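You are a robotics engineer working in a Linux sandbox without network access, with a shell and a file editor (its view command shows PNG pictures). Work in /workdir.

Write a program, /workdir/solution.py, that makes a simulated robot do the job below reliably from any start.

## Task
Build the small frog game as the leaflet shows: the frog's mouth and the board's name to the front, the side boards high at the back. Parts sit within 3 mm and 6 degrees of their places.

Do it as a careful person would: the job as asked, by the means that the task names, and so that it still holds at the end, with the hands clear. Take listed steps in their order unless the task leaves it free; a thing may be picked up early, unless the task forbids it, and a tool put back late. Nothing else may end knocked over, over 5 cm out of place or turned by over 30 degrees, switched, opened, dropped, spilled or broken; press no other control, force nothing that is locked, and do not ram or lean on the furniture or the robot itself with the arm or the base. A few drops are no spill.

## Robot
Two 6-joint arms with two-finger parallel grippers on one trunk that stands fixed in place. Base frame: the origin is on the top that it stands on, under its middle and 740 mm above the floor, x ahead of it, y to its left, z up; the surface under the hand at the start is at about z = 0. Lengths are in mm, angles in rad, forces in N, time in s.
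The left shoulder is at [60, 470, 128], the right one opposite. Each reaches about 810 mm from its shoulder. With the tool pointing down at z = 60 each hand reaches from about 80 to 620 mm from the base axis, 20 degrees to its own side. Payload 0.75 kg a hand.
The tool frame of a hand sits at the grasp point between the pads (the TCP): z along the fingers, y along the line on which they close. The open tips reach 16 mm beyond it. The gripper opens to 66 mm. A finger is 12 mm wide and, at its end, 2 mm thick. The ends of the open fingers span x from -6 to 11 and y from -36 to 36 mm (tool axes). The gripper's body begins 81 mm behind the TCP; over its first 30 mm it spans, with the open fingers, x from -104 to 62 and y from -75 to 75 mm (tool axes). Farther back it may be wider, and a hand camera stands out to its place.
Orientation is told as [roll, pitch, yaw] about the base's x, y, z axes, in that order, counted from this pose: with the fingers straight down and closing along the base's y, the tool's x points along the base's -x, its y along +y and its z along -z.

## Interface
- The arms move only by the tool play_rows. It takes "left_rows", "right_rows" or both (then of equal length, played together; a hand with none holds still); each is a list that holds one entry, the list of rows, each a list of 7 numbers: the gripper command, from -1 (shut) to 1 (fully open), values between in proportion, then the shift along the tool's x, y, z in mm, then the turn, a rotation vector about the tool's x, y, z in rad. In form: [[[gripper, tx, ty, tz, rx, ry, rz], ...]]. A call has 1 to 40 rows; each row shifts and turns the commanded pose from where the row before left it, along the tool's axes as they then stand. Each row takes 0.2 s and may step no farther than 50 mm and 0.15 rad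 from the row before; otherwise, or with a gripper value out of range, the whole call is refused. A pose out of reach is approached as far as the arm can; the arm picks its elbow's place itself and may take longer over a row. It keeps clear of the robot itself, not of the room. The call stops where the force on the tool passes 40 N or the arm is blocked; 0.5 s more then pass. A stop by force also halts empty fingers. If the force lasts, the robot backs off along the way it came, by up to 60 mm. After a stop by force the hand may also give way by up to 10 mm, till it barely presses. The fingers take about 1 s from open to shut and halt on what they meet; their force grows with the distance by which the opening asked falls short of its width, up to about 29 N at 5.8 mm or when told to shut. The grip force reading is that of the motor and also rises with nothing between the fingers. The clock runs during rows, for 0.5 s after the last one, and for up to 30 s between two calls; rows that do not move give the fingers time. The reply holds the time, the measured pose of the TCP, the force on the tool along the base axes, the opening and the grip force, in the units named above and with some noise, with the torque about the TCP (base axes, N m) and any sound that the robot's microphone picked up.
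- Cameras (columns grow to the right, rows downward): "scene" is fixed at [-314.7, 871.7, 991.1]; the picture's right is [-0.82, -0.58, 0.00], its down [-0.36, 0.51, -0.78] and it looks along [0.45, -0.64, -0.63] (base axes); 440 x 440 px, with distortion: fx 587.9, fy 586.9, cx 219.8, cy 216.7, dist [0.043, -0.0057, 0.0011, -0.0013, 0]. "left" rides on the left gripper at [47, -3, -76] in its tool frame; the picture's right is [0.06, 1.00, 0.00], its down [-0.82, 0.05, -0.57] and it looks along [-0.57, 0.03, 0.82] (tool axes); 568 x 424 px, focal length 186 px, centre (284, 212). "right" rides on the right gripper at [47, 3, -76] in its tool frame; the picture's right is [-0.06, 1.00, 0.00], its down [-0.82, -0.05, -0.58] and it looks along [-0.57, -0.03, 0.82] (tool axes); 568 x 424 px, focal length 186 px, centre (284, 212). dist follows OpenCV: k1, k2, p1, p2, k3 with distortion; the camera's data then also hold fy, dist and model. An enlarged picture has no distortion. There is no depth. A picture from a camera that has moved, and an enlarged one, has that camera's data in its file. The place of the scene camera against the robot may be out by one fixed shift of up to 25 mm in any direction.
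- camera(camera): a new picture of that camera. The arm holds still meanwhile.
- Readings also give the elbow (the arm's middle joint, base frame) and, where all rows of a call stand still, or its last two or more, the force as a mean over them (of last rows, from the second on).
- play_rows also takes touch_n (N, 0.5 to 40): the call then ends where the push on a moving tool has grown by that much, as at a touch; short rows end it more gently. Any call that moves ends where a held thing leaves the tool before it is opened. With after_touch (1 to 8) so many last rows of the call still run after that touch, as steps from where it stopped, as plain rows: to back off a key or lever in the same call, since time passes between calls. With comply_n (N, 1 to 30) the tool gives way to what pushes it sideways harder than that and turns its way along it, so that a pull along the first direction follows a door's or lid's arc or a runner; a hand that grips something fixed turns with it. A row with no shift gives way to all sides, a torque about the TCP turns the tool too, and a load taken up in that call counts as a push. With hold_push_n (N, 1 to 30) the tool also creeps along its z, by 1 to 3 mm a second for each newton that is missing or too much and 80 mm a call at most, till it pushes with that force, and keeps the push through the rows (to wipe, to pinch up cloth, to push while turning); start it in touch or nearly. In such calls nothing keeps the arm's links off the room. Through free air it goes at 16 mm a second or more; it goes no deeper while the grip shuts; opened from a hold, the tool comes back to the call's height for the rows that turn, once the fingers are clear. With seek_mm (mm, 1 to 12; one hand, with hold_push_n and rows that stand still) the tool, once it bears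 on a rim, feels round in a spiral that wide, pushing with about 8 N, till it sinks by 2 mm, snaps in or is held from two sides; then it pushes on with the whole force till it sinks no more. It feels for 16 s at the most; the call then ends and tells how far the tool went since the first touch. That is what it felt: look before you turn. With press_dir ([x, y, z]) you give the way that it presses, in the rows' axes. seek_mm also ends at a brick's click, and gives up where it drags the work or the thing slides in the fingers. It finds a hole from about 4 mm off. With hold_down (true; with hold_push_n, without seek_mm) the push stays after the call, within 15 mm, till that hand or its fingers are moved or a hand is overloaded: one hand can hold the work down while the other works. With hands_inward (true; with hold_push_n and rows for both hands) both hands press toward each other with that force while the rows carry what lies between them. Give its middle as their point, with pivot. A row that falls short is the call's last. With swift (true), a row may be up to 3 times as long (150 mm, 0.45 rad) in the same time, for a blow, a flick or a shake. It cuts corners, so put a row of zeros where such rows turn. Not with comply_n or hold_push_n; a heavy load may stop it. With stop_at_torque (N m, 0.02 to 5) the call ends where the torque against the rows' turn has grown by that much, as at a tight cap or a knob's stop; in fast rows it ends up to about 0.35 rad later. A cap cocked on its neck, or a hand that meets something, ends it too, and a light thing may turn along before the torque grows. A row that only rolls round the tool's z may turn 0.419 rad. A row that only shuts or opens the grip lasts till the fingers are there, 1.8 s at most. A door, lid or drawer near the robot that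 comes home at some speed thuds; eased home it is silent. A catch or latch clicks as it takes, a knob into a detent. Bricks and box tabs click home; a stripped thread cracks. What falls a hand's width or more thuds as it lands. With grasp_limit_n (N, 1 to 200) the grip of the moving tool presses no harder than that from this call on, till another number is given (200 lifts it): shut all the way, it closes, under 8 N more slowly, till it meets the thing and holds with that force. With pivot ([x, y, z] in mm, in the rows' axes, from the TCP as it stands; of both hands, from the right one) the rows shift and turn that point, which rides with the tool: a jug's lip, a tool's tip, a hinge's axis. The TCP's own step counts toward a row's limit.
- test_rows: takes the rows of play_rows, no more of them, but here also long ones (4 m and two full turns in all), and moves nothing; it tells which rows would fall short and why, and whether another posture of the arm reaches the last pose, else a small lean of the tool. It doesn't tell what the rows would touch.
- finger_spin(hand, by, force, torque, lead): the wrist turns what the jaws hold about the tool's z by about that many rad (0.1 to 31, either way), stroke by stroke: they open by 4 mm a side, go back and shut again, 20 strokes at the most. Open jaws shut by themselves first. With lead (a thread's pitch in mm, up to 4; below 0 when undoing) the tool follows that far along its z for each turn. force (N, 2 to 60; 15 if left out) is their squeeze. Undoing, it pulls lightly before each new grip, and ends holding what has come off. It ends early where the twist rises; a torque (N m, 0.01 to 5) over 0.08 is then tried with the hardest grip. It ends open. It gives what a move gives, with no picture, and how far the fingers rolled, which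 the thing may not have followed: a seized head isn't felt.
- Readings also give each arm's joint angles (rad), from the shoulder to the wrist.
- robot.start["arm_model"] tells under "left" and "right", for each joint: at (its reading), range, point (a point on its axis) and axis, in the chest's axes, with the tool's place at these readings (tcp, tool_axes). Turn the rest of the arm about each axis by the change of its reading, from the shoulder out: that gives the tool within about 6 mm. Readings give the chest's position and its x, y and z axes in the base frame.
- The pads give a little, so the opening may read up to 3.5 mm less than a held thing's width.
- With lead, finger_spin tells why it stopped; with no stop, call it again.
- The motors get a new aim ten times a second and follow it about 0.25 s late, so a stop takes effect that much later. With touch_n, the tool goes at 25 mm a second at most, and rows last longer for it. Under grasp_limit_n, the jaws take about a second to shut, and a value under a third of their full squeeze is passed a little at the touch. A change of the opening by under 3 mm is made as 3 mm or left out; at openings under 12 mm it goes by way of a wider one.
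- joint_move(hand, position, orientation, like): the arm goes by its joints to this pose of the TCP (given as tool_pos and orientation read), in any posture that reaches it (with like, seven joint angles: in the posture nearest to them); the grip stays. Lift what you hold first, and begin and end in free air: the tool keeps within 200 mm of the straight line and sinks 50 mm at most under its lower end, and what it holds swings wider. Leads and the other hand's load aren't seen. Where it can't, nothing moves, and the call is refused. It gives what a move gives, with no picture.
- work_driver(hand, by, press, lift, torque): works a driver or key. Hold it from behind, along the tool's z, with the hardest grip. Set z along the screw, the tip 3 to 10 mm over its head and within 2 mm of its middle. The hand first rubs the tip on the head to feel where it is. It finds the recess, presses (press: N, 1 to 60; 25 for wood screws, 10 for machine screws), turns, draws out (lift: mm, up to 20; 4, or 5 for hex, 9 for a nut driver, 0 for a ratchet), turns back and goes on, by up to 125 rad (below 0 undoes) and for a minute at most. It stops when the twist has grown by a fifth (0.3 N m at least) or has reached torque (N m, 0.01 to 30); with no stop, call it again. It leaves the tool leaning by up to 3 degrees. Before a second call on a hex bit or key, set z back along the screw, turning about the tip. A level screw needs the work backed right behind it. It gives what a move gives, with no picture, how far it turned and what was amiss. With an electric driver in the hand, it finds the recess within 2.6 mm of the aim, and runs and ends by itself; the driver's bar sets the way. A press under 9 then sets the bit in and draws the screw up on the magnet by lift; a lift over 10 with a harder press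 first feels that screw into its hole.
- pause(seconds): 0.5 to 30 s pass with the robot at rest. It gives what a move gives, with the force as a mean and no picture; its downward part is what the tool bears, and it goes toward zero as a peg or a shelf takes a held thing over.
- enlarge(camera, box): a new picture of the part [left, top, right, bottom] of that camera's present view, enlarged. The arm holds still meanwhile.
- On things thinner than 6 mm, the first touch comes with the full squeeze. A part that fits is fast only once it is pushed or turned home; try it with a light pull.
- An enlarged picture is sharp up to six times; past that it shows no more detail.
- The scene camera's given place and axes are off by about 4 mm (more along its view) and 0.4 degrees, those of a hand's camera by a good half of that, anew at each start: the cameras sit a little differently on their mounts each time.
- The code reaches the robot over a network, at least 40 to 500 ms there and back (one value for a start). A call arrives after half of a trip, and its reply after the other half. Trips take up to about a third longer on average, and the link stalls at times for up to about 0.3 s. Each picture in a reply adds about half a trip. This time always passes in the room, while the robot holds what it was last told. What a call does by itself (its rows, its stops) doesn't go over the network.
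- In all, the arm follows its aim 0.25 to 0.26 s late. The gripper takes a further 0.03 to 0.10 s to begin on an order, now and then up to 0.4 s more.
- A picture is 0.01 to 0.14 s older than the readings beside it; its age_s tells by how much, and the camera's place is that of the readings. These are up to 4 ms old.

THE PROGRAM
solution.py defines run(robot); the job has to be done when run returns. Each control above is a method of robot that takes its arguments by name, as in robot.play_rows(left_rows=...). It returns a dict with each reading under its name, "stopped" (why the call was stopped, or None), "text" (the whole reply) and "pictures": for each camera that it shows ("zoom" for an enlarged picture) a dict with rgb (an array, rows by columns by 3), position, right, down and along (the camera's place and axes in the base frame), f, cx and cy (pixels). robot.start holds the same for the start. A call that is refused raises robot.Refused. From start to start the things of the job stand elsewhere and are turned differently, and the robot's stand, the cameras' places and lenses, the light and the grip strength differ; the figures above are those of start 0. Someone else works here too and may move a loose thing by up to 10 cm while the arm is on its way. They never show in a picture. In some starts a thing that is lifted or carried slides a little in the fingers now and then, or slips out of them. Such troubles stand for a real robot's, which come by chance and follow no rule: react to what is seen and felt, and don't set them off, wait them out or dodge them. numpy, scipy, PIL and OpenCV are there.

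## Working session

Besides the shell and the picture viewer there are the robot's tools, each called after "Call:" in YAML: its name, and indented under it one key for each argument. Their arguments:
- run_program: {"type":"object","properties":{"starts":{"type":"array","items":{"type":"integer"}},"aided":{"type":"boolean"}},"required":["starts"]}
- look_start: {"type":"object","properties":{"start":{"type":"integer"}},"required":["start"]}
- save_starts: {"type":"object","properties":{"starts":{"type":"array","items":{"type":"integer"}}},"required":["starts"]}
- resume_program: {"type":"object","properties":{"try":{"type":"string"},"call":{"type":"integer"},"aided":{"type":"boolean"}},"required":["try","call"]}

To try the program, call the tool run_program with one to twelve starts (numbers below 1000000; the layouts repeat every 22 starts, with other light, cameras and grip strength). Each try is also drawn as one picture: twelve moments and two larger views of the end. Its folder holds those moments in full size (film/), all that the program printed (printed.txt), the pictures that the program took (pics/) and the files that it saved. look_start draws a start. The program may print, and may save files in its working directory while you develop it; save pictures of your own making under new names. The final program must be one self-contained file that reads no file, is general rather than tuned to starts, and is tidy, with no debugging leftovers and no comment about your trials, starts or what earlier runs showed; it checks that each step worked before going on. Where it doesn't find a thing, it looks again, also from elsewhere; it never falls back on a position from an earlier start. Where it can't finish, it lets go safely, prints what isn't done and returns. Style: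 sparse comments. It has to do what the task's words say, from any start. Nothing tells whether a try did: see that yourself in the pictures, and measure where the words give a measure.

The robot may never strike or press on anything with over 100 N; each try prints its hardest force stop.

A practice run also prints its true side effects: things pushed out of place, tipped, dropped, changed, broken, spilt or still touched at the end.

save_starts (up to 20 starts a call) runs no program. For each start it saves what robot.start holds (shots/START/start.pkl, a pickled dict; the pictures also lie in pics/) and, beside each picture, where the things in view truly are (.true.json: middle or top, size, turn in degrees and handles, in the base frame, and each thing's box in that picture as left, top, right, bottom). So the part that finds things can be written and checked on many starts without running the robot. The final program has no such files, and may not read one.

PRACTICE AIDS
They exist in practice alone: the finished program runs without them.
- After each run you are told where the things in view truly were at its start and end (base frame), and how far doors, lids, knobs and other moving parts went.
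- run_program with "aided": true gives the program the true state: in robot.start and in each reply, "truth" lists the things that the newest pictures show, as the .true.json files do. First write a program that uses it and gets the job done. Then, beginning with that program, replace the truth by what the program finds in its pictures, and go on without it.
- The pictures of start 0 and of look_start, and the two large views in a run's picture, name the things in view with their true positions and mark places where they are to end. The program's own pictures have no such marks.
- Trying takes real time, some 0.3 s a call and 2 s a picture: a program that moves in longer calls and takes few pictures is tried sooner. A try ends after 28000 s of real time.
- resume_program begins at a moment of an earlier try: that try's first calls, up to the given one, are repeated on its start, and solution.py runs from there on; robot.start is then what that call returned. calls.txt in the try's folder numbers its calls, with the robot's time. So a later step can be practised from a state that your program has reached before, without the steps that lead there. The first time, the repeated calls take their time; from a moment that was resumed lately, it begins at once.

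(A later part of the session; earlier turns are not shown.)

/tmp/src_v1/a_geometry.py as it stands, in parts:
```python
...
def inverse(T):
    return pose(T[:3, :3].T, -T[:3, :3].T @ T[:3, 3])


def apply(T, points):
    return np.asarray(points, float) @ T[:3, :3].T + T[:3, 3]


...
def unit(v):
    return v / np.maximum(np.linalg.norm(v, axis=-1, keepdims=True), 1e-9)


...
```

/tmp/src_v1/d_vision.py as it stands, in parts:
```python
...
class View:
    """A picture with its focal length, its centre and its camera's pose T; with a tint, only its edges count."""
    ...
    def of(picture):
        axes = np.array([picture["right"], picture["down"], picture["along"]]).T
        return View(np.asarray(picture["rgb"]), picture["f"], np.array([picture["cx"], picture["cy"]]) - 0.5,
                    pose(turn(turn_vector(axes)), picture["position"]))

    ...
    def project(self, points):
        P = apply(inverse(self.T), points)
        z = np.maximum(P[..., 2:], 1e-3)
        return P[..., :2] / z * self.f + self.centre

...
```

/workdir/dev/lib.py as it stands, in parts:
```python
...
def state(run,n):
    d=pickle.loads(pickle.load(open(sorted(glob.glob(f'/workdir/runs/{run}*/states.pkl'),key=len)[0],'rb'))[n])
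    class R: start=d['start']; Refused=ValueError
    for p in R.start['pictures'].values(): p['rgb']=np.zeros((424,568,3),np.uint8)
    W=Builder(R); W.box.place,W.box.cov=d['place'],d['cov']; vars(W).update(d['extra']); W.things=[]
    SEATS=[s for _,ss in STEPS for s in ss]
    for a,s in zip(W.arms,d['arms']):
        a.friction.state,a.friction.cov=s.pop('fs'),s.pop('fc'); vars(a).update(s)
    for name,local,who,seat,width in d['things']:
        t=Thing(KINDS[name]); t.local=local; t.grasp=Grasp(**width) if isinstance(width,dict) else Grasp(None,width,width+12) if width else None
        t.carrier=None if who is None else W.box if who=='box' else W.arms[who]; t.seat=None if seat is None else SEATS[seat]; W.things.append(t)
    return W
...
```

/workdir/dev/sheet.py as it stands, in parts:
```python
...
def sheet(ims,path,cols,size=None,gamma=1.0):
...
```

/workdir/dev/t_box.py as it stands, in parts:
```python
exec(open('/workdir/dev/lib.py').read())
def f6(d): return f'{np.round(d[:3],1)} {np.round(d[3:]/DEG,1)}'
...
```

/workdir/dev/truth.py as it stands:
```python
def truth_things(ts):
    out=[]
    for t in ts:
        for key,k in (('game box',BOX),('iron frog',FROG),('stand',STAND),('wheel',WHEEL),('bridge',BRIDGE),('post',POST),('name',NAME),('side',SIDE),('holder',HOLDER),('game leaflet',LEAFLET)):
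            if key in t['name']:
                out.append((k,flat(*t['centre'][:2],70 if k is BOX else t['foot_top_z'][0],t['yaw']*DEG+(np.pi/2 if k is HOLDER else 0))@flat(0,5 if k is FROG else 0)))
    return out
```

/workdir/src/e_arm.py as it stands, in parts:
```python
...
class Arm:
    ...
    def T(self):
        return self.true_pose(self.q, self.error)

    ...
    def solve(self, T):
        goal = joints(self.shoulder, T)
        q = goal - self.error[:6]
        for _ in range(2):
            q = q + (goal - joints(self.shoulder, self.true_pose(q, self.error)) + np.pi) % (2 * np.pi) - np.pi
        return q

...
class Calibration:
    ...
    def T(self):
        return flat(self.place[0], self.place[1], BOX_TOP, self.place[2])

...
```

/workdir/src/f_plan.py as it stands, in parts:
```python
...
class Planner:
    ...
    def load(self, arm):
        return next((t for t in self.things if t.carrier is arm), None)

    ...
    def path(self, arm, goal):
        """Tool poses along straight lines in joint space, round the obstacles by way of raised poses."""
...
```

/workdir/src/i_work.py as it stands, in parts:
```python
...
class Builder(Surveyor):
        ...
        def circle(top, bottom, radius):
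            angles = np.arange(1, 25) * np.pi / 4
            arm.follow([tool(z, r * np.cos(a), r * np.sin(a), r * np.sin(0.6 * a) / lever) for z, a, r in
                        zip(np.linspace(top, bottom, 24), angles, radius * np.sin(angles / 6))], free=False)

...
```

```bash
cd /workdir && cat dev/sheet.py; python - <<'P'
exec(open('/workdir/dev/lib.py').read())
ims=[]
for s in (20,21,0,1,2,3,4,5,6,7,8,9):
    st=pickle.load(open(f'/workdir/shots/{s}/start.pkl','rb')); v=View.of(st['pictures']['scene']); im=v.rgb.copy()
    for y,col in ((-580,(255,0,0)),(580,(255,0,0)),(-680,(255,255,0)),(680,(255,255,0))):
        uv=v.project(np.array([(x,y,0) for x in range(0,900,50)],float))
        for p in uv: cv2.circle(im,tuple(int(c) for c in p),2,col,-1)
    cv2.putText(im,str(s),(4,16),0,.55,(255,255,255),2)
    ims.append(im)
sheet(ims,'a.png',4)
P
```

```text
import cv2,numpy as np
def sheet(ims,path,cols,size=None,gamma=1.0):
    ims=[np.ascontiguousarray(i) for i in ims]
    if size: ims=[cv2.resize(i,size,interpolation=cv2.INTER_AREA if i.shape[1]>size[0] else cv2.INTER_CUBIC) for i in ims]
    H=max(i.shape[0] for i in ims); W=max(i.shape[1] for i in ims)
    rows=(len(ims)+cols-1)//cols; o=np.zeros((rows*H,cols*W,3),np.uint8)
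    for k,i in enumerate(ims): o[k//cols*H:k//cols*H+i.shape[0],k%cols*W:k%cols*W+i.shape[1]]=i
    if gamma!=1: o=(255*(o/255.)**gamma).astype(np.uint8)
    cv2.imwrite('/workdir/pics/'+path,o[:,:,::-1])
```

View /workdir/pics/a.png

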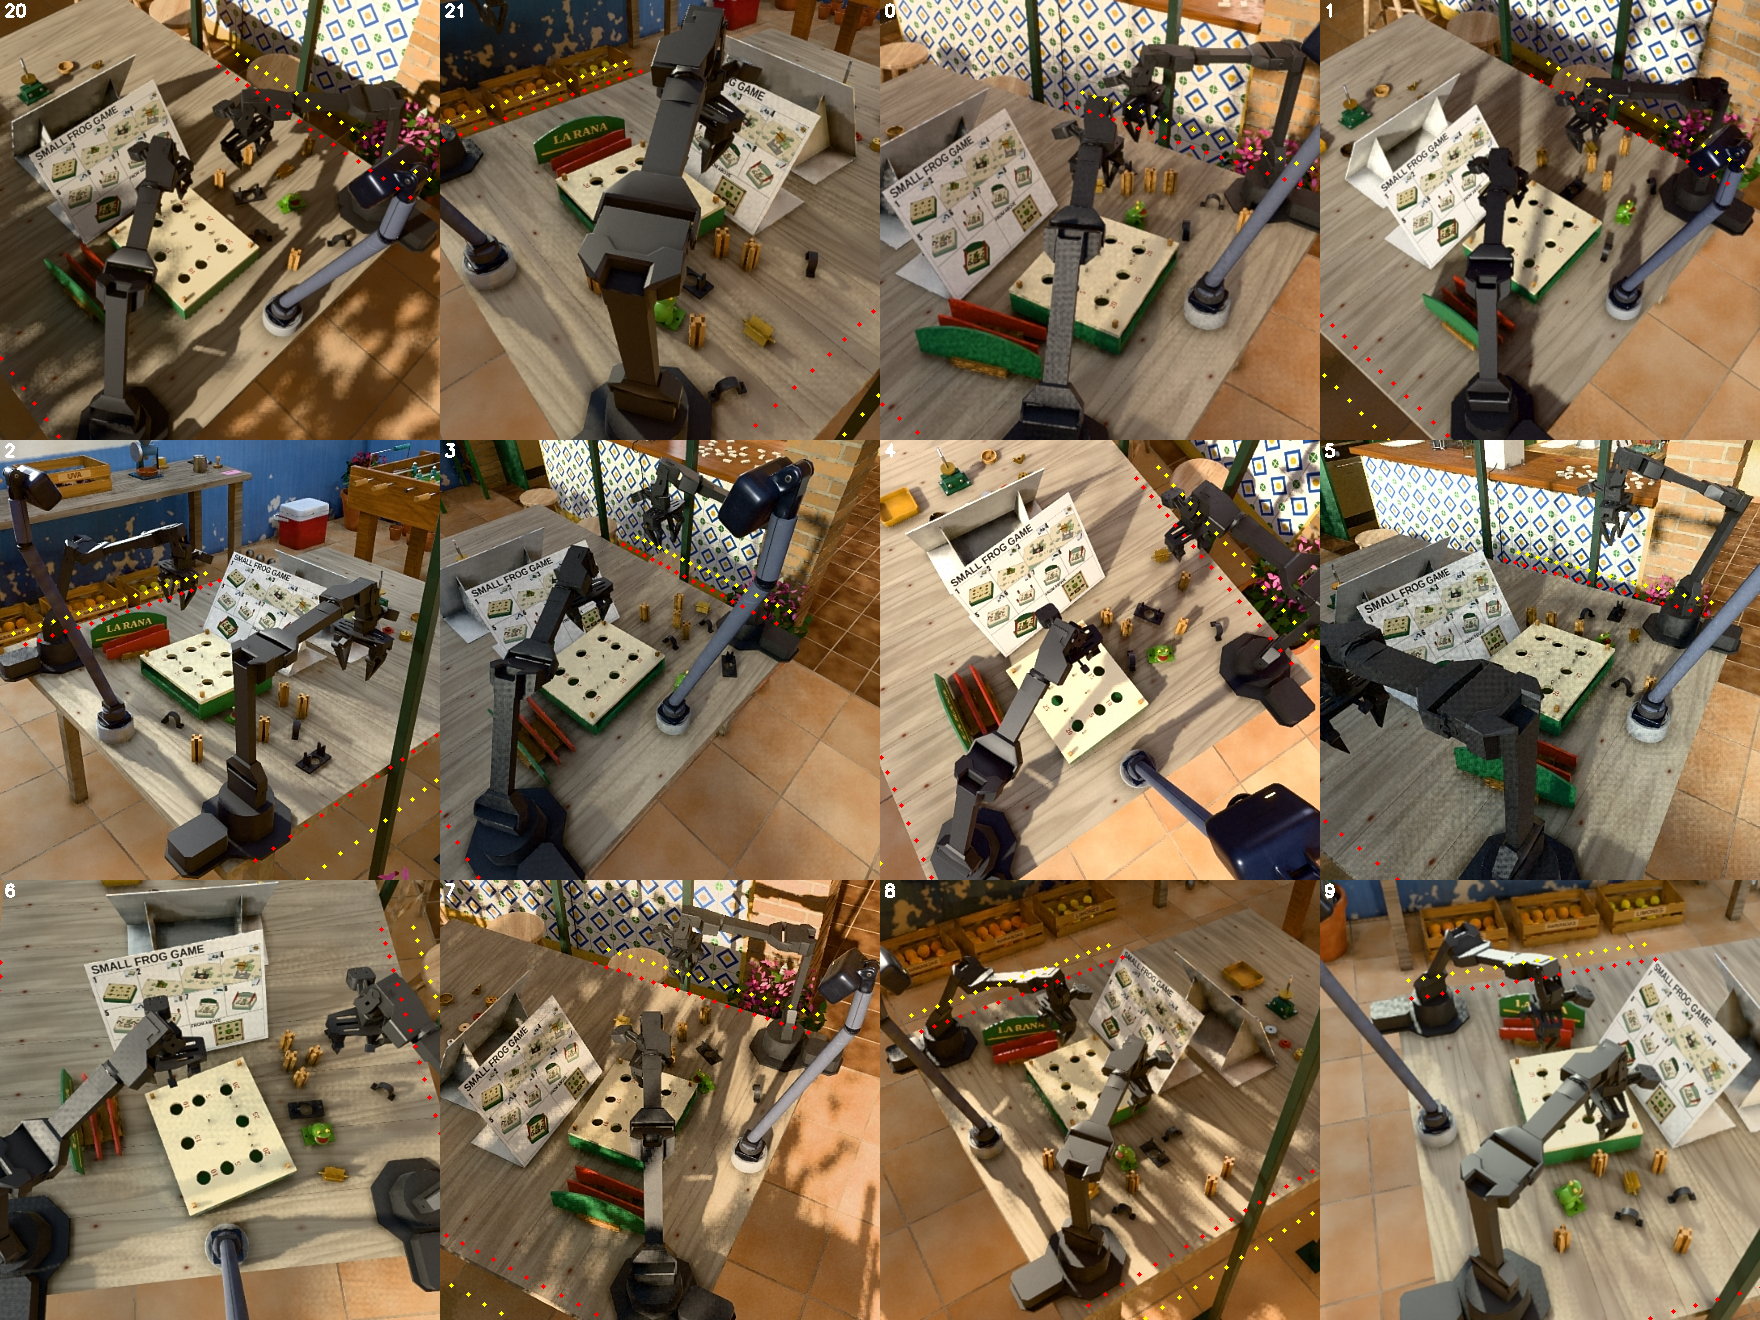

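```bash
cd /workdir && python - <<'P'
exec(open('/workdir/dev/lib.py').read())
ims=[]
for s in (20,21,0,1,2,3,4,5,7,8,10,11):
    st=pickle.load(open(f'/workdir/shots/{s}/start.pkl','rb')); v=View.of(st['pictures']['right']); im=(255*(v.rgb/255.)**.7).astype(np.uint8)
    for y,col in ((-580,(255,0,0)),(-680,(255,255,0))):
        P=np.array([(x,y,0) for x in range(0,900,100)],float); P=P[apply(inverse(v.T),P)[:,2]>20]
        for p,q in zip(v.project(P),P): cv2.circle(im,tuple(int(c) for c in p),2,col,-1); y==-580 and cv2.putText(im,str(int(q[0])),tuple(int(c) for c in p),0,.35,col,1)
    cv2.putText(im,str(s),(4,16),0,.55,(255,255,255),2)
    ims.append(im)
sheet(ims,'a.png',3)
P
```

```text
(no output)
```

View /workdir/pics/a.png

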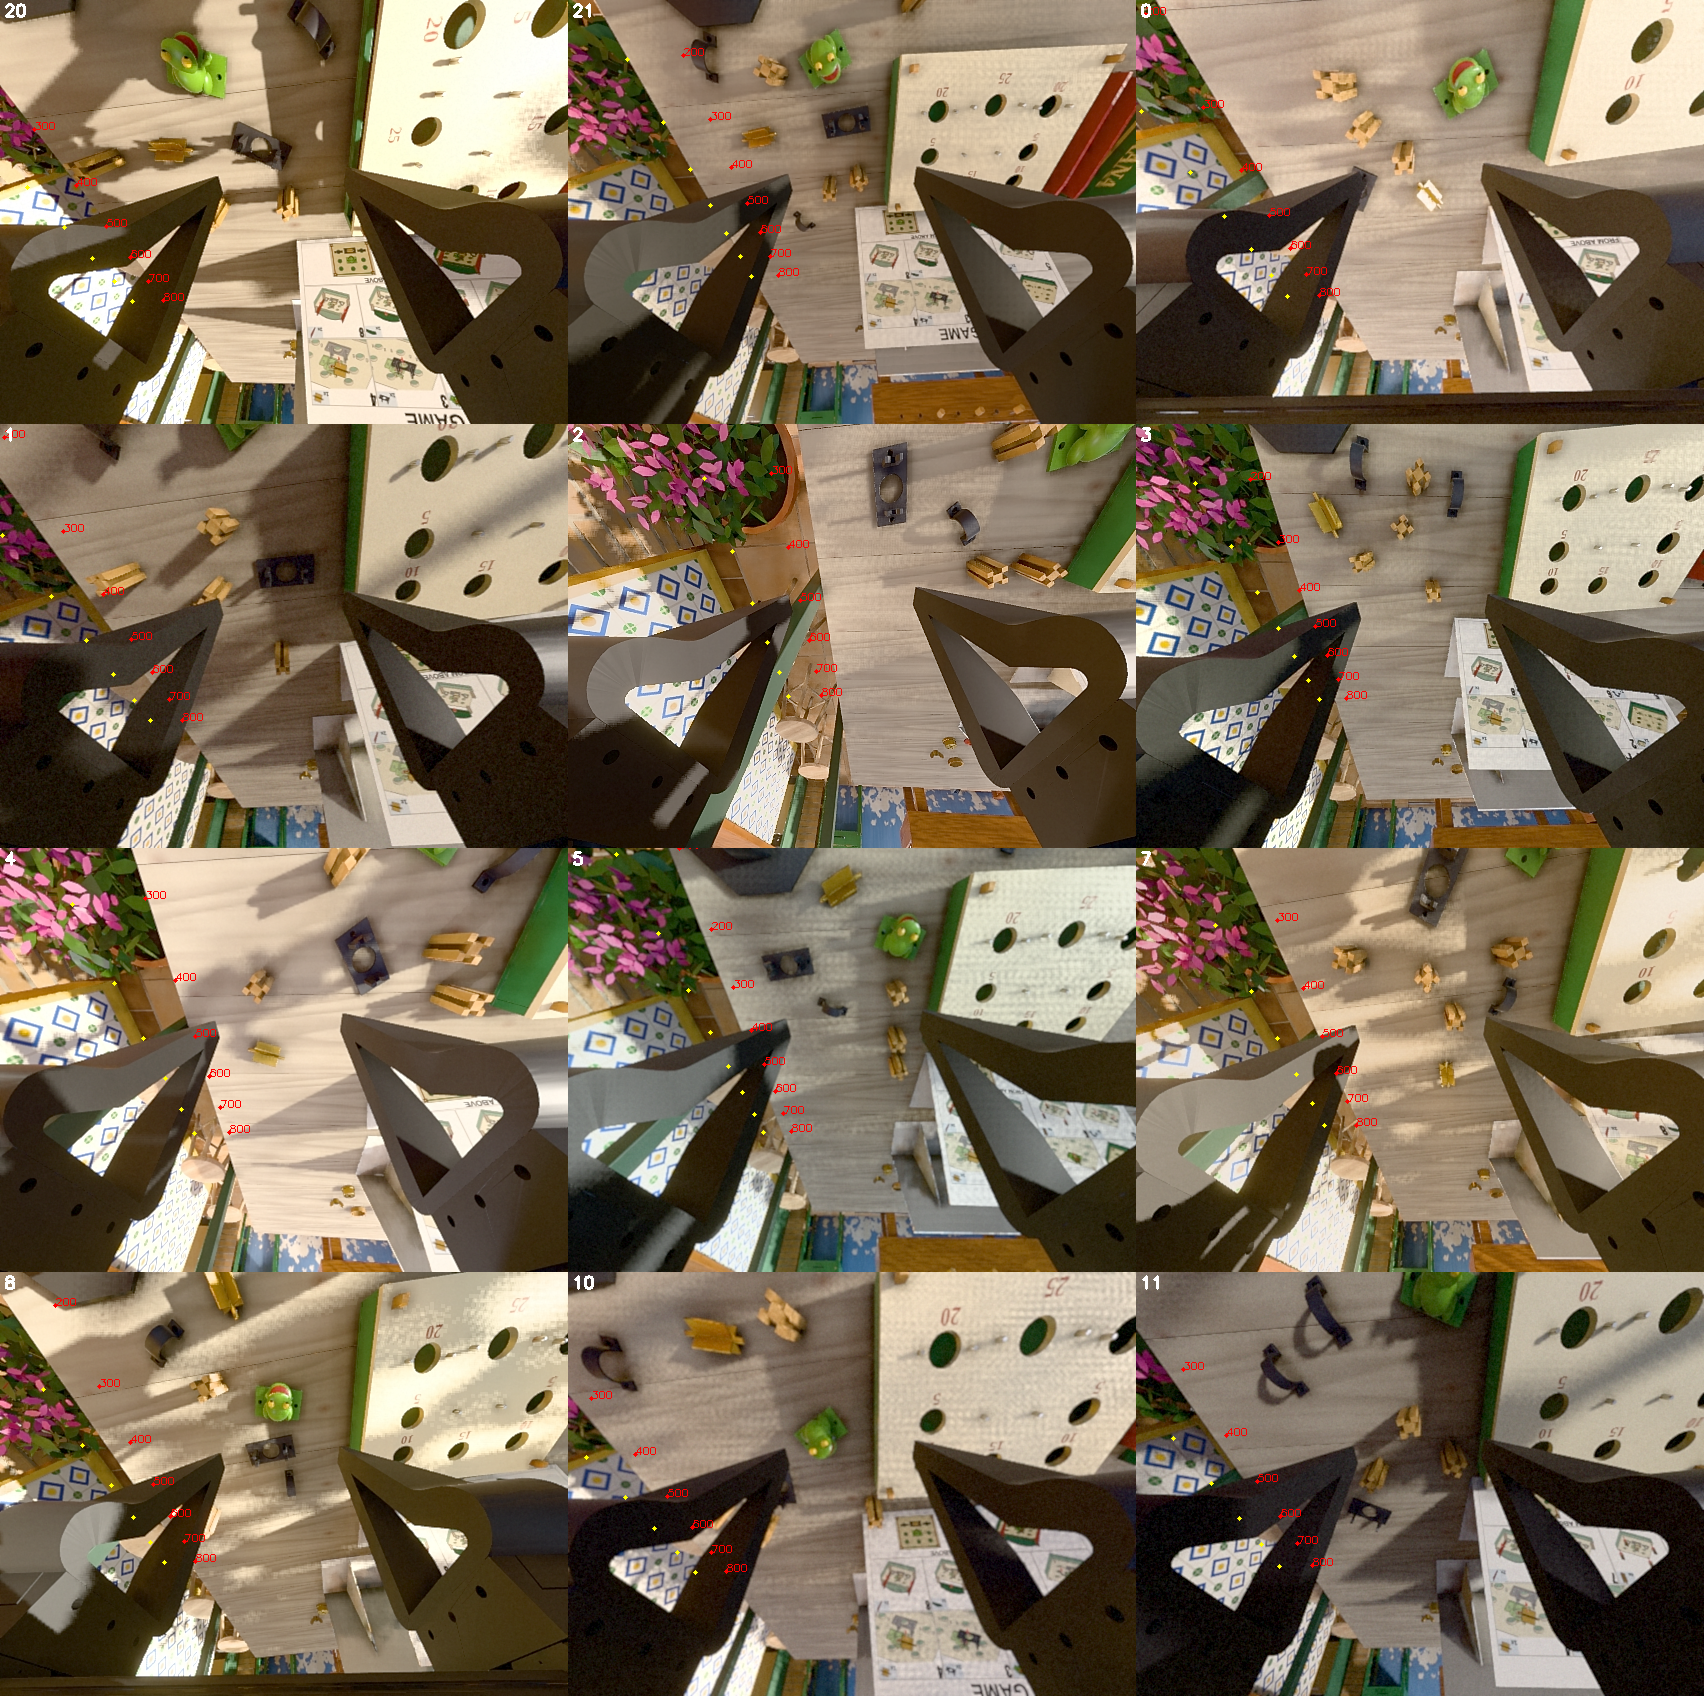

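```bash
cd /workdir && python - <<'P'
exec(open('/workdir/dev/lib.py').read())
def ray(v,p):
    d=v.T[:3,:3]@np.r_[(np.array(p)-v.centre)/v.f,1]; return v.T[:2,3],unit(np.r_[d[:2],0])[:2]
for s,sp,hp in ((2,[(405,260),(380,430)],[(222,222),(140,400)]),(8,[(1290-880,1100-880),(1208-880,1310-880)],[(100,1560-1272)]),(0,[(1070-880,50)],[(1235-1136,195)]),(4,[(1195-880,480-440)],[(60,1130-848)]),(5,[(1460-1320,500-440)],[(640-568,1130-848)]),(3,[(598-440,500-440)],[(1290-1136,615-424)])):
    st=pickle.load(open(f'/workdir/shots/{s}/start.pkl','rb')); a=View.of(st['pictures']['scene']); b=View.of(st['pictures']['right'])
    out=[]
    for p in sp:
        for q in hp:
            (o1,d1),(o2,d2)=ray(a,p),ray(b,q); t=np.linalg.solve(np.c_[d1,-d2],o2-o1); out.append(np.round(o1+t[0]*d1))
    print(s,out,'ray angle',round(np.degrees(np.arccos(abs(d1@d2)))))
P
```

```text
2 [array([ 497., -557.]), array([ 497., -557.]), array([ 520., -571.]), array([ 520., -572.])] ray angle 61
8 [array([ 527., -573.]), array([ 517., -561.])] ray angle 84
0 [array([-29., 507.])] ray angle 15
4 [array([75., 21.])] ray angle 7
5 [array([-1461.,  2152.])] ray angle 9
3 [array([-15., 181.])] ray angle 23
```

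```bash
cd /workdir && head -c 600 runs/044_start20/calls.txt; echo; awk '{print}' runs/044_start20/calls.txt | sed -n 225,330p | cut -c1-110; ls runs/044_start20/pics | sed -n 150,175p
```

```text
1 0.9 s joint_move
2 4.5 s play_rows
3 5.5 s joint_move
4 8.2 s play_rows
5 12.2 s play_rows
6 12.4 s camera
7 17.4 s camera
8 20.6 s play_rows
9 20.9 s camera
10 24.2 s play_rows
11 24.4 s camera
12 30.9 s play_rows
13 31.1 s camera
14 35.0 s play_rows
15 35.2 s camera
16 38.8 s play_rows
17 42.9 s play_rows
18 43.1 s camera
19 47.6 s play_rows
20 47.8 s camera
21 54.2 s play_rows
22 54.4 s camera
23 58.4 s play_rows
24 58.5 s camera
25 63.0 s play_rows
26 77.8 s play_rows
27 78.0 s enlarge
28 95.1 s play_rows
29 98.2 s play_rows
30 98.4 s enlarge
31 106.7 s play_rows
32 106.9 s enlarge
33 11
225 803.9 s enlarge
226 813.2 s play_rows
227 813.4 s enlarge
228 824.7 s play_rows
229 824.9 s enlarge
230 837.4 s play_rows
231 837.5 s enlarge
232 846.4 s play_rows
233 846.6 s enlarge
234 857.1 s play_rows
235 857.4 s enlarge
236 862.9 s play_rows
237 863.1 s enlarge
238 878.6 s play_rows
239 882.7 s play_rows
240 882.9 s enlarge
241 887.6 s play_rows
242 887.9 s enlarge
243 897.3 s play_rows
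244 903.0 s play_rows
245 903.2 s enlarge
246 913.0 s play_rows
247 913.2 s enlarge
248 923.7 s play_rows
249 923.9 s enlarge
250 932.4 s play_rows
251 932.6 s enlarge
252 947.0 s play_rows
253 947.2 s enlarge
254 958.4 s play_rows
255 958.6 s enlarge
256 968.5 s play_rows
257 968.7 s enlarge
258 977.8 s play_rows
259 978.0 s enlarge
260 983.2 s play_rows
261 983.4 s enlarge
262 994.7 s play_rows
263 994.9 s enlarge
264 1001.0 s play_rows
265 1001.2 s enlarge
266 1007.7 s play_rows
267 1007.9 s enlarge
268 1012.1 s play_rows
269 1012.3 s enlarge
270 1021.6 s play_rows
271 1022.0 s enlarge
272 1027.9 s play_rows
273 1028.1 s enlarge
274 1045.2 s play_rows
275 1045.3 s enlarge
276 1051.7 s play_rows
277 1051.9 s enlarge
278 1061.0 s play_rows
279 1061.2 s enlarge
280 1073.3 s play_rows
281 1073.5 s enlarge
282 1080.9 s play_rows
283 1081.1 s enlarge
284 1092.1 s play_rows
285 1092.3 s enlarge
286 1108.2 s play_rows
287 1108.4 s enlarge
288 1121.4 s play_rows
289 1121.6 s enlarge
290 1123.8 s play_rows
291 1124.0 s enlarge
292 1144.0 s play_rows
293 1144.2 s enlarge
294 1150.7 s play_rows
295 1150.8 s enlarge
296 1152.0 s play_rows
297 1153.0 s play_rows
298 1154.1 s play_rows
299 1155.0 s play_rows
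300 1159.7 s play_rows
301 1159.9 s enlarge
302 1175.0 s play_rows
303 1181.0 s play_rows
304 1181.3 s camera
305 1181.7 s enlarge
306 1183.1 s play_rows
307 1184.0 s play_rows
308 1185.1 s play_rows
309 1186.2 s play_rows
310 1188.3 s play_rows
311 1195.4 s play_rows
312 1203.5 s play_rows
313 1203.7 s enlarge
314 1224.6 s play_rows
315 1230.1 s play_rows
316 1230.3 s enlarge
317 1238.1 s play_rows
318 1238.3 s enlarge
319 1249.8 s play_rows
320 1250.0 s enlarge
321 1262.8 s play_rows
322 1263.0 s enlarge
323 1272.2 s play_rows
324 1280.2 s play_rows
325 1280.4 s enlarge
326 1309.0 s play_rows
327 1314.3 s play_rows
328 1314.5 s enlarge
329 1327.3 s play_rows
330 1327.5 s enlarge
202_zoom.png
210_zoom.json
210_zoom.png
214_zoom.json
214_zoom.png
216_zoom.json
216_zoom.png
219_zoom.json
219_zoom.png
221_zoom.json
221_zoom.png
224_zoom.json
224_zoom.png
227_zoom.json
227_zoom.png
231_zoom.json
231_zoom.png
233_zoom.json
233_zoom.png
235_zoom.json
235_zoom.png
238_zoom.json
238_zoom.png
240_zoom.json
240_zoom.png
242_zoom.json
```

```bash
cd /workdir && sed -n 160,226p runs/044_start20/calls.txt | cut -c1-60 | paste - - - ; ls runs/044_start20/pics/*.png | sed 's/.*\///' | sed -n 60,95p | tr '\n' ' '; python - <<'P'
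import glob,cv2,sys,numpy as np
sys.path.insert(0,'/workdir/dev'); from sheet import sheet
fs=sorted(glob.glob('/workdir/runs/044_start20/pics/*.png'))
fs=[f for f in fs if 180<=int(f.split('/')[-1][:3])<=235]
ims=[]
for f in fs:
    im=cv2.imread(f)[:,:,::-1].copy(); im=cv2.resize((255*(im/255.)**.75).astype(np.uint8),(426,318)); cv2.putText(im,f.split('/')[-1][:-4],(4,16),0,.55,(255,255,0),2); ims.append(im)
sheet(ims,'a.png',4)
P
```

```text
160 418.4 s play_rows	161 418.6 s enlarge	162 419.2 s test_rows
163 420.6 s play_rows	164 422.9 s play_rows	165 424.2 s play_rows
166 427.2 s play_rows	167 432.0 s play_rows	168 432.2 s camera
169 432.7 s enlarge	170 434.8 s play_rows	171 435.9 s play_rows
172 437.0 s play_rows	173 438.7 s play_rows	174 442.9 s play_rows
175 451.0 s play_rows	176 451.2 s enlarge	177 481.7 s play_rows
178 487.2 s play_rows	179 487.4 s enlarge	180 497.4 s play_rows
181 497.6 s enlarge	182 514.1 s play_rows	183 514.3 s enlarge
184 532.2 s play_rows	185 532.5 s enlarge	186 542.2 s play_rows
187 542.5 s enlarge	188 556.4 s play_rows	189 564.5 s play_rows
190 564.7 s enlarge	191 595.0 s play_rows	192 598.3 s play_rows
193 598.5 s enlarge	194 606.0 s play_rows	195 606.2 s enlarge
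196 612.7 s play_rows	197 613.1 s enlarge	198 628.0 s play_rows
199 628.2 s enlarge	200 637.6 s play_rows	201 637.9 s enlarge
202 651.0 s play_rows	203 651.3 s enlarge	204 666.2 s play_rows
205 666.4 s enlarge	206 686.5 s play_rows	207 695.0 s play_rows
208 695.3 s enlarge	209 708.5 s play_rows	210 708.7 s enlarge
211 737.3 s play_rows	212 744.2 s play_rows	213 744.4 s enlarge
214 754.2 s play_rows	215 754.4 s enlarge	216 771.1 s play_rows
217 771.3 s enlarge	218 778.2 s play_rows	219 781.4 s play_rows
220 781.6 s enlarge	221 795.0 s play_rows	222 799.2 s play_rows
223 799.4 s enlarge	224 803.7 s play_rows	225 803.9 s enlarge
226 813.2 s play_rows		
147_right.png 148_zoom.png 151_right.png 152_zoom.png 162_right.png 163_zoom.png 165_zoom.png 173_right.png 174_zoom.png 176_right.png 177_zoom.png 190_right.png 191_zoom.png 193_zoom.png 201_right.png 202_zoom.png 210_zoom.png 214_zoom.png 216_zoom.png 219_zoom.png 221_zoom.png 224_zoom.png 227_zoom.png 231_zoom.png 233_zoom.png 235_zoom.png 238_zoom.png 240_zoom.png 242_zoom.png 245_zoom.png 248_zoom.png 251_zoom.png 254_zoom.png 257_zoom.png 259_zoom.png 262_zoom.png 
```

View /workdir/pics/a.png

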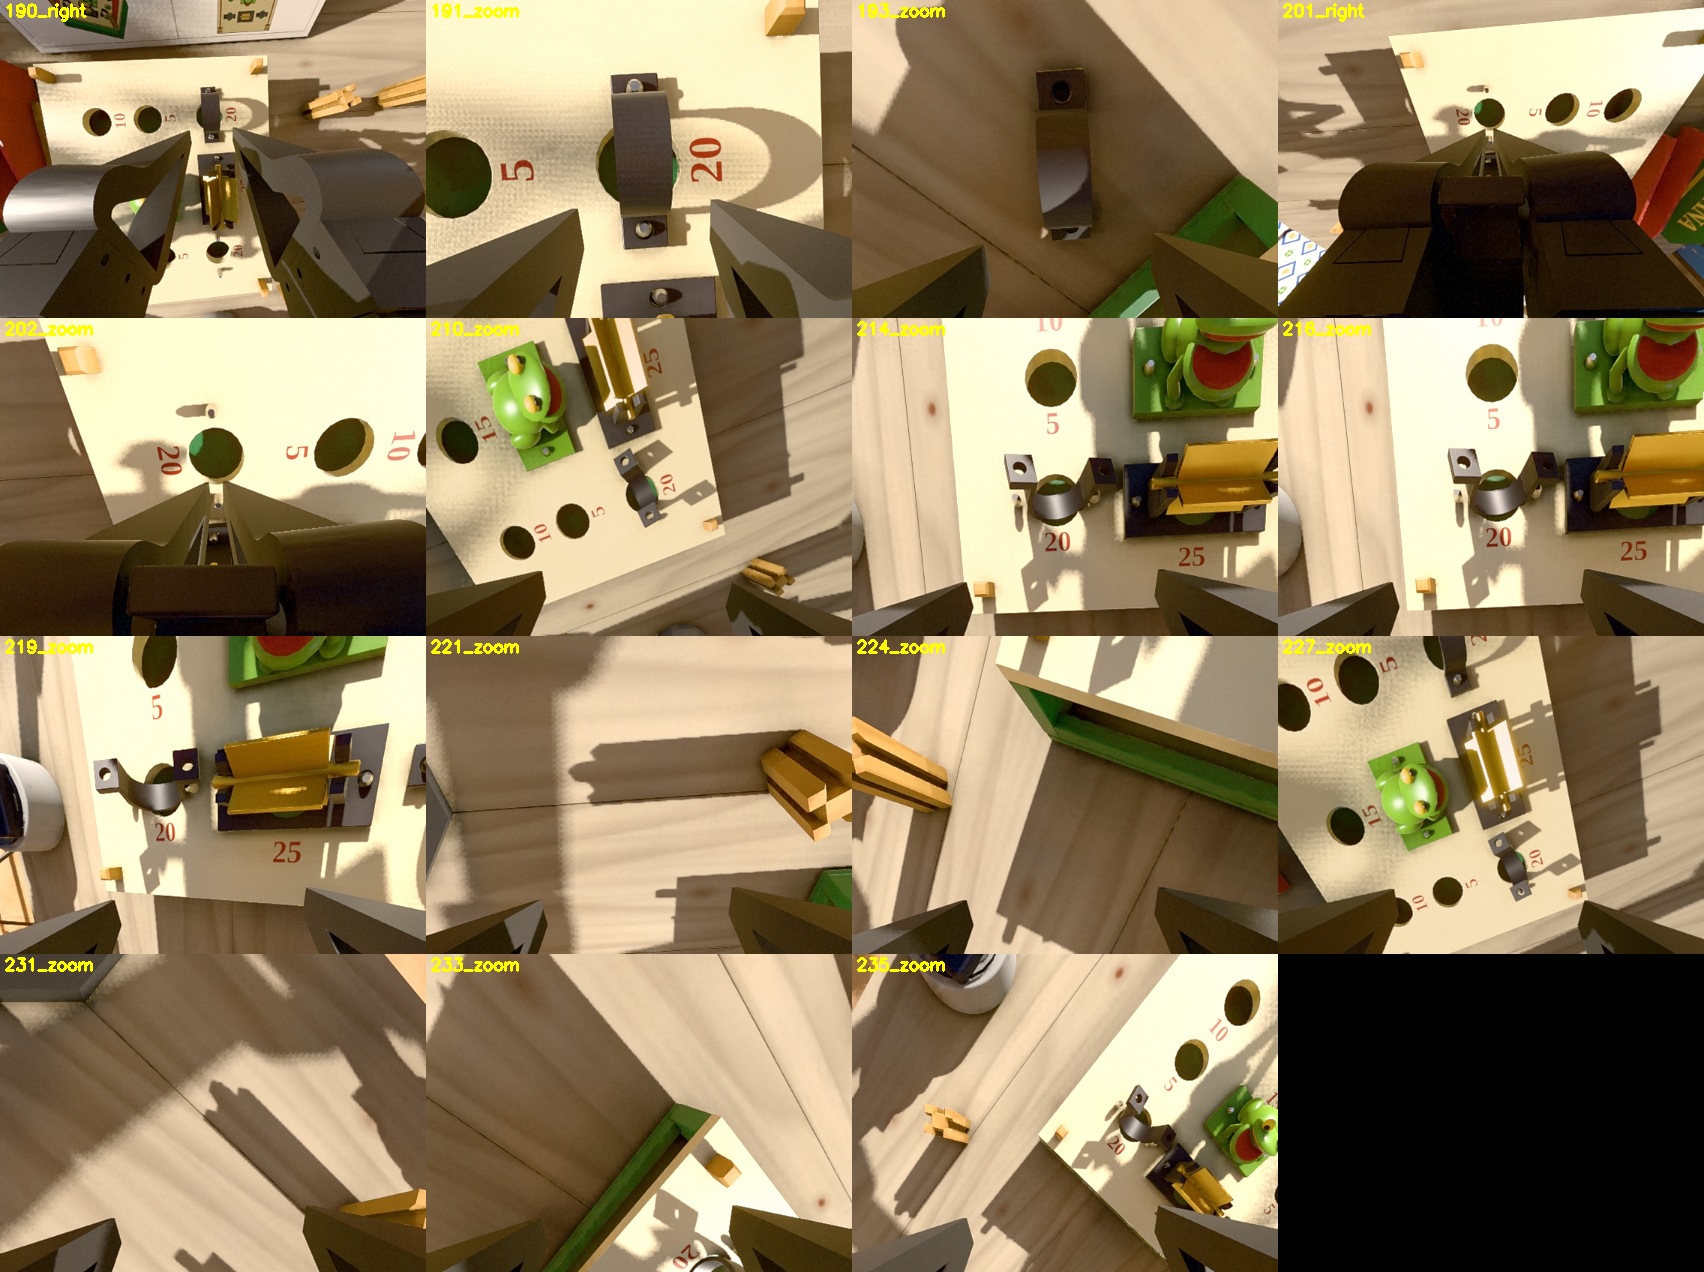

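```bash
cd /workdir && python - <<'P'
import glob,cv2,sys,numpy as np
sys.path.insert(0,'/workdir/dev'); from sheet import sheet
ims=[]
for n in ('201_right','202_zoom','176_right','177_zoom'):
    im=cv2.imread(f'/workdir/runs/044_start20/pics/{n}.png')[:,:,::-1].copy(); im=cv2.resize((255*(im/255.)**.5).astype(np.uint8),None,fx=1.4,fy=1.4); cv2.putText(im,n,(4,16),0,.55,(255,255,0),2); ims.append(im)
sheet(ims,'a.png',2)
P
cat runs/044_start20/pics/202_zoom.json | head -c 700; sed -n 140,160p runs/044_start20/calls.txt | paste - - -; ls runs/044_start20/film
```

```text
{"position": [183.6, -3.2, 219.3], "right": [0.0229, 0.9993, 0.0294], "down": [0.8194, -0.0356, 0.5721], "along": [0.5728, 0.011, -0.8196], "f": 328.1, "cx": 291.9, "cy": 288.5, "age_s": 0.015}140 375.0 s play_rows	141 383.9 s play_rows	142 384.1 s camera
143 384.6 s enlarge	144 387.3 s play_rows	145 387.5 s camera
146 388.1 s enlarge	147 388.7 s test_rows	148 389.9 s play_rows
149 391.0 s play_rows	150 392.1 s play_rows	151 393.6 s play_rows
152 399.1 s play_rows	153 404.6 s play_rows	154 406.0 s play_rows
155 407.1 s play_rows	156 408.2 s play_rows	157 410.7 s play_rows
158 410.9 s camera	159 411.4 s enlarge	160 418.4 s play_rows
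00_0s.png
01_107s.png
02_195s.png
03_405s.png
04_666s.png
05_1175s.png
06_1465s.png
07_2018s.png
08_2504s.png
09_3442s.png
10_4024s.png
11_4638s.png
```

View /workdir/pics/a.png

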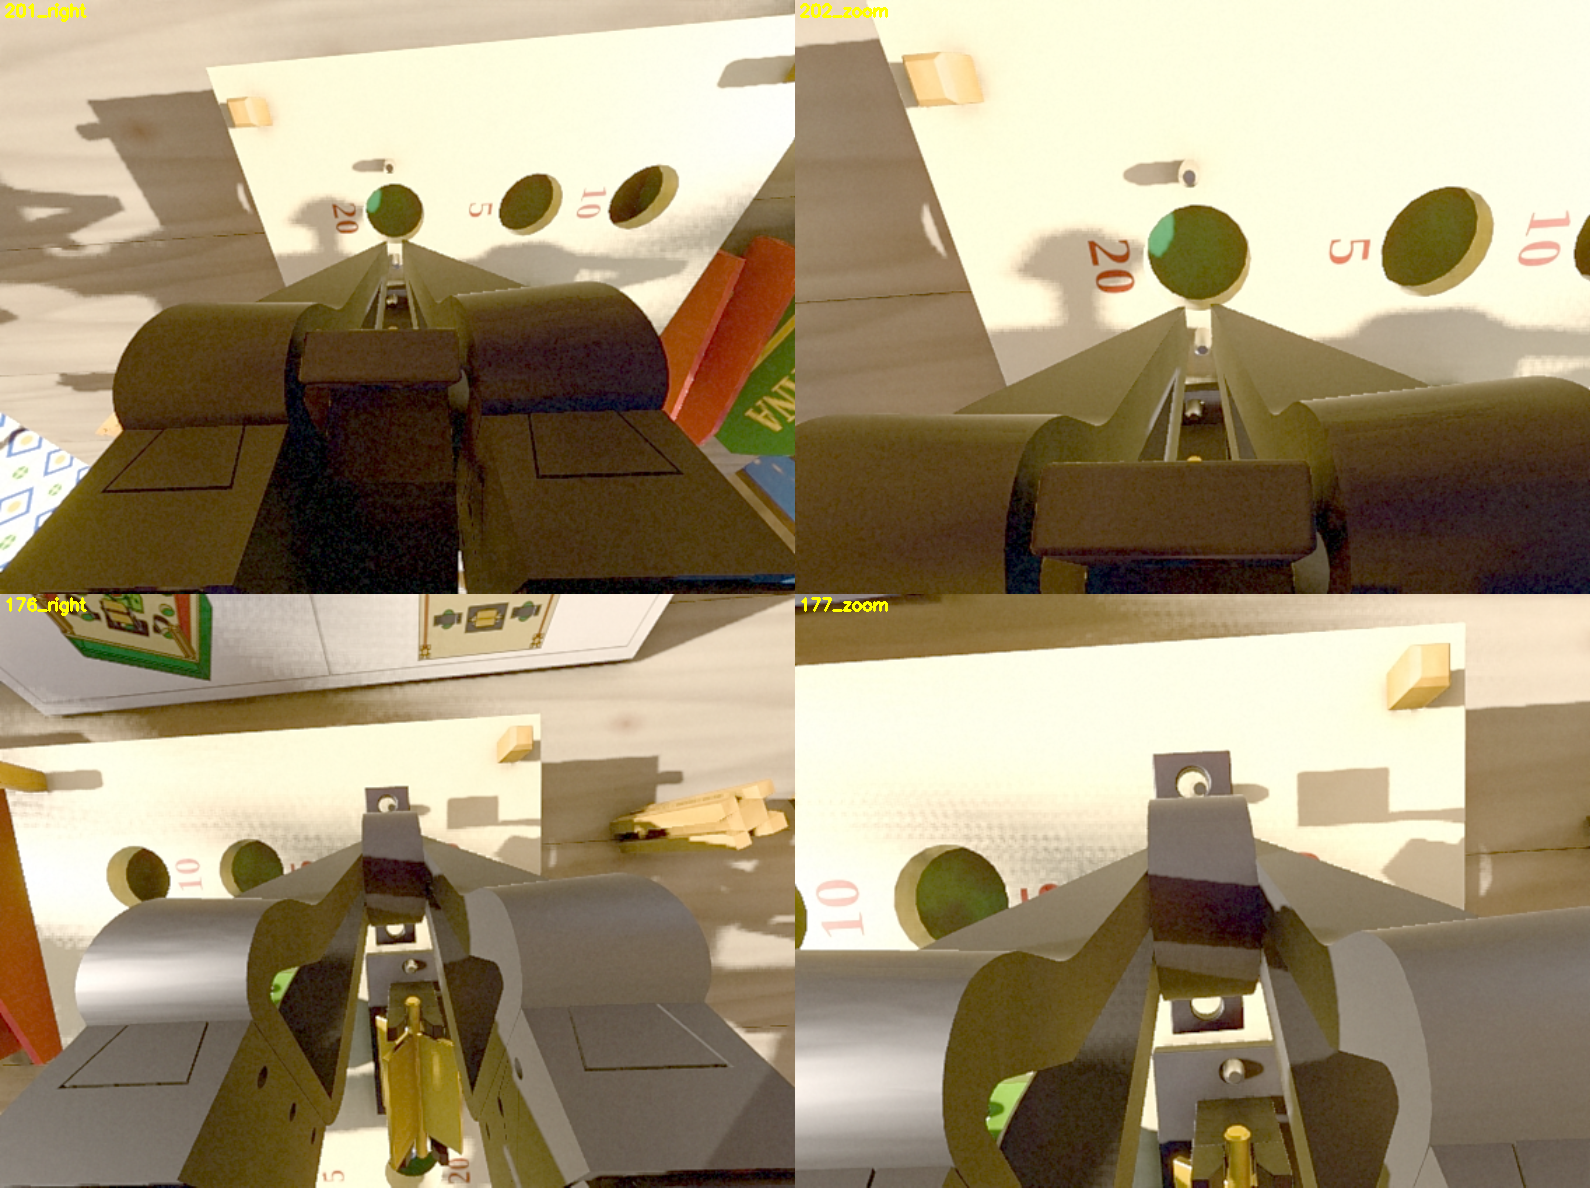

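```bash
cd /workdir && cat > solution.py <<'P'
import numpy as np
def run(robot):
    s=robot.start
    print({k:v for k,v in s.items() if k.startswith('right_') and 'joint' not in k})
    r=robot.pause(seconds=0.5)
    print({k:v for k,v in r.items() if k.startswith('right_') and 'joint' not in k})
    for c in ('scene','left','right'):
        r=robot.camera(camera=c)
        print(c,[(t['name'],t['centre'],t['yaw'],t['tilt']) for t in r['truth'] if 'bridge' in t['name']])
    p=robot.camera(camera='scene')['pictures']['scene']
    d=np.array([235,-8,140])-p['position']; u=p['cx']+p['f']*(d@p['right'])/(d@p['along']); v=p['cy']+p['f']*(d@p['down'])/(d@p['along'])
    robot.enlarge(camera='scene',box=[u-45,v-45,u+45,v+45])
P
```

```text
(no output)
```

Call:
resume_program:
  try: "044_start20"
  call: 167
  aided: true

```text
start 20: the program ran to its end; ended at 435 s after 6 calls; force stops 0; side effects: fg bridge0 is still touched; picture: runs/046_start20/film.png
truly, at the start (base frame, mm): frog game box middle [327.0, 52.0, 44.0], turned 0.0 degrees; grooved corner post middle [446.0, -324.0, 35.0], turned 38.0 degrees; grooved corner post middle [336.0, -489.0, 35.0], turned -87.0 degrees; grooved corner post middle [87.0, -140.0, 35.0], turned 30.0 degrees; grooved corner post middle [432.0, -190.0, 35.0], turned 24.0 degrees; green name board middle [397.0, 350.0, 60.0], turned 4.0 degrees; red side board middle [400.0, 302.0, 40.0], turned 4.0 degrees; red side board middle [404.0, 254.0, 40.0], turned 4.0 degrees; green iron frog middle [230.0, -295.0, 30.0], turned -110.0 degrees; black mill stand middle [344.0, -226.0, 22.0], turned -119.0 degrees; brass paddle wheel middle [330.0, -372.0, 15.0], turned 82.0 degrees; black iron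 bridge middle [212.0, -140.0, 19.0], turned -136.0 degrees; black iron bridge middle [44.0, -290.0, 19.0], turned -133.0 degrees; frog game leaflet middle [642.0, 32.0, 133.0], turned -88.0 degrees; wooden board holder middle [400.0, 302.0, 10.0], turned -86.0 degrees
truly, at the end (base frame, mm): frog game box middle [327.0, 52.0, 44.0], turned 0.0 degrees; grooved corner post middle [446.0, -324.0, 35.0], turned 38.0 degrees; grooved corner post middle [336.0, -489.0, 35.0], turned -87.0 degrees; grooved corner post middle [87.0, -140.0, 35.0], turned 30.0 degrees; green name board middle [397.0, 350.0, 60.0], turned 4.0 degrees; red side board middle [400.0, 302.0, 40.0], turned 4.0 degrees; red side board middle [404.0, 254.0, 40.0], turned 4.0 degrees; green iron frog middle [327.0, 60.0, 100.0], turned 0.0 degrees; black mill stand middle [326.0, -13.0, 92.0], turned -180.0 degrees; brass paddle wheel middle [326.0, -12.0, 103.0], turned 0.0 degrees; black iron bridge middle [247.0, -7.0, 192.0], turned 180.0 degrees; black iron bridge middle [418.0, -8.0, 89.0], turned 0.0 degrees; wooden board holder middle [400.0, 302.0, 10.0], turned -86.0 degrees; frog game leaflet middle [642.0, 32.0, 133.0], turned -88.0 degrees
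{'right_tool_pos': [231.4, -3.0, 142.7], 'right_orientation': [0.029, 0.003, 0.038], 'right_wrist_force': [-1.9, -4.8, -1.4], 'right_torque': [0.01, -0.02, -0.02], 'right_grip_width': 5.3, 'right_finger_force': 33.0, 'right_elbow': [128.0, -289.0, 364.9]}
{'right_tool_pos': [231.3, -2.5, 143.1], 'right_orientation': [0.029, 0.002, 0.038], 'right_wrist_force': [-1.4, -4.2, -1.5], 'right_mean force': [-1.43, -4.14, -1.49], 'right_torque': [0.03, -0.04, -0.03], 'right_grip_width': 5.3, 'right_finger_force': 33.3, 'right_elbow': [128.0, -289.0, 364.9]}
scene [('black iron bridge', [247.0, -7.0, 192.0], 180.0, 33), ('black iron bridge', [418.0, -8.0, 89.0], 0.0, 0)]
left [('black iron bridge', [247.0, -7.0, 192.0], 180.0, 33), ('black iron bridge', [418.0, -8.0, 89.0], 0.0, 0)]
right [('black iron bridge', [247.0, -7.0, 192.0], 180.0, 33), ('black iron bridge', [418.0, -8.0, 89.0], 0.0, 0)]
```

Call:
resume_program:
  try: "044_start20"
  call: 165
  aided: true

```text
start 20: the program ran to its end; ended at 427 s after 6 calls; force stops 0; side effects: fg bridge0 is still touched; picture: runs/047_start20/film.png
truly, at the start (base frame, mm): frog game box middle [327.0, 52.0, 44.0], turned 0.0 degrees; grooved corner post middle [446.0, -324.0, 35.0], turned 38.0 degrees; grooved corner post middle [336.0, -489.0, 35.0], turned -87.0 degrees; grooved corner post middle [87.0, -140.0, 35.0], turned 30.0 degrees; grooved corner post middle [432.0, -190.0, 35.0], turned 24.0 degrees; green name board middle [397.0, 350.0, 60.0], turned 4.0 degrees; red side board middle [400.0, 302.0, 40.0], turned 4.0 degrees; red side board middle [404.0, 254.0, 40.0], turned 4.0 degrees; green iron frog middle [230.0, -295.0, 30.0], turned -110.0 degrees; black mill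 stand middle [344.0, -226.0, 22.0], turned -119.0 degrees; brass paddle wheel middle [330.0, -372.0, 15.0], turned 82.0 degrees; black iron bridge middle [212.0, -140.0, 19.0], turned -136.0 degrees; black iron bridge middle [44.0, -290.0, 19.0], turned -133.0 degrees; frog game leaflet middle [642.0, 32.0, 133.0], turned -88.0 degrees; wooden board holder middle [400.0, 302.0, 10.0], turned -86.0 degrees
truly, at the end (base frame, mm): frog game box middle [327.0, 52.0, 44.0], turned 0.0 degrees; grooved corner post middle [446.0, -324.0, 35.0], turned 38.0 degrees; grooved corner post middle [336.0, -489.0, 35.0], turned -87.0 degrees; grooved corner post middle [87.0, -140.0, 35.0], turned 30.0 degrees; grooved corner post middle [432.0, -190.0, 35.0], turned 24.0 degrees; green name board middle [397.0, 350.0, 60.0], turned 4.0 degrees; red side board middle [400.0, 302.0, 40.0], turned 4.0 degrees; red side board middle [404.0, 254.0, 40.0], turned 4.0 degrees; green iron frog middle [327.0, 60.0, 100.0], turned 0.0 degrees; black mill stand middle [326.0, -13.0, 92.0], turned -180.0 degrees; brass paddle wheel middle [326.0, -12.0, 103.0], turned 0.0 degrees; black iron bridge middle [212.0, -140.0, 19.0], turned -136.0 degrees; black iron bridge middle [418.0, -8.0, 89.0], turned 0.0 degrees; wooden board holder middle [400.0, 302.0, 10.0], turned -86.0 degrees
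{'right_tool_pos': [209.6, -134.2, 30.2], 'right_orientation': [0.016, -0.026, 0.801], 'right_wrist_force': [0.2, -1.1, 6.2], 'right_mean force': [0.35, -0.33, 3.43], 'right_torque': [0.0, 0.01, 0.02], 'right_grip_width': 13.4, 'right_finger_force': 32.6, 'right_elbow': [110.0, -359.9, 409.0]}
{'right_tool_pos': [209.6, -134.2, 30.2], 'right_orientation': [0.016, -0.026, 0.801], 'right_wrist_force': [1.0, 0.2, 5.7], 'right_mean force': [0.56, -0.53, 5.28], 'right_torque': [-0.02, 0.11, 0.05], 'right_grip_width': 13.4, 'right_finger_force': 32.7, 'right_elbow': [110.0, -359.9, 409.0]}
scene [('black iron bridge', [212.0, -140.0, 19.0], -136.0, 1), ('black iron bridge', [418.0, -8.0, 89.0], 0.0, 0)]
left [('black iron bridge', [212.0, -140.0, 19.0], -136.0, 1), ('black iron bridge', [418.0, -8.0, 89.0], 0.0, 0)]
right [('black iron bridge', [212.0, -140.0, 19.0], -136.0, 1), ('black iron bridge', [418.0, -8.0, 89.0], 0.0, 0)]
```

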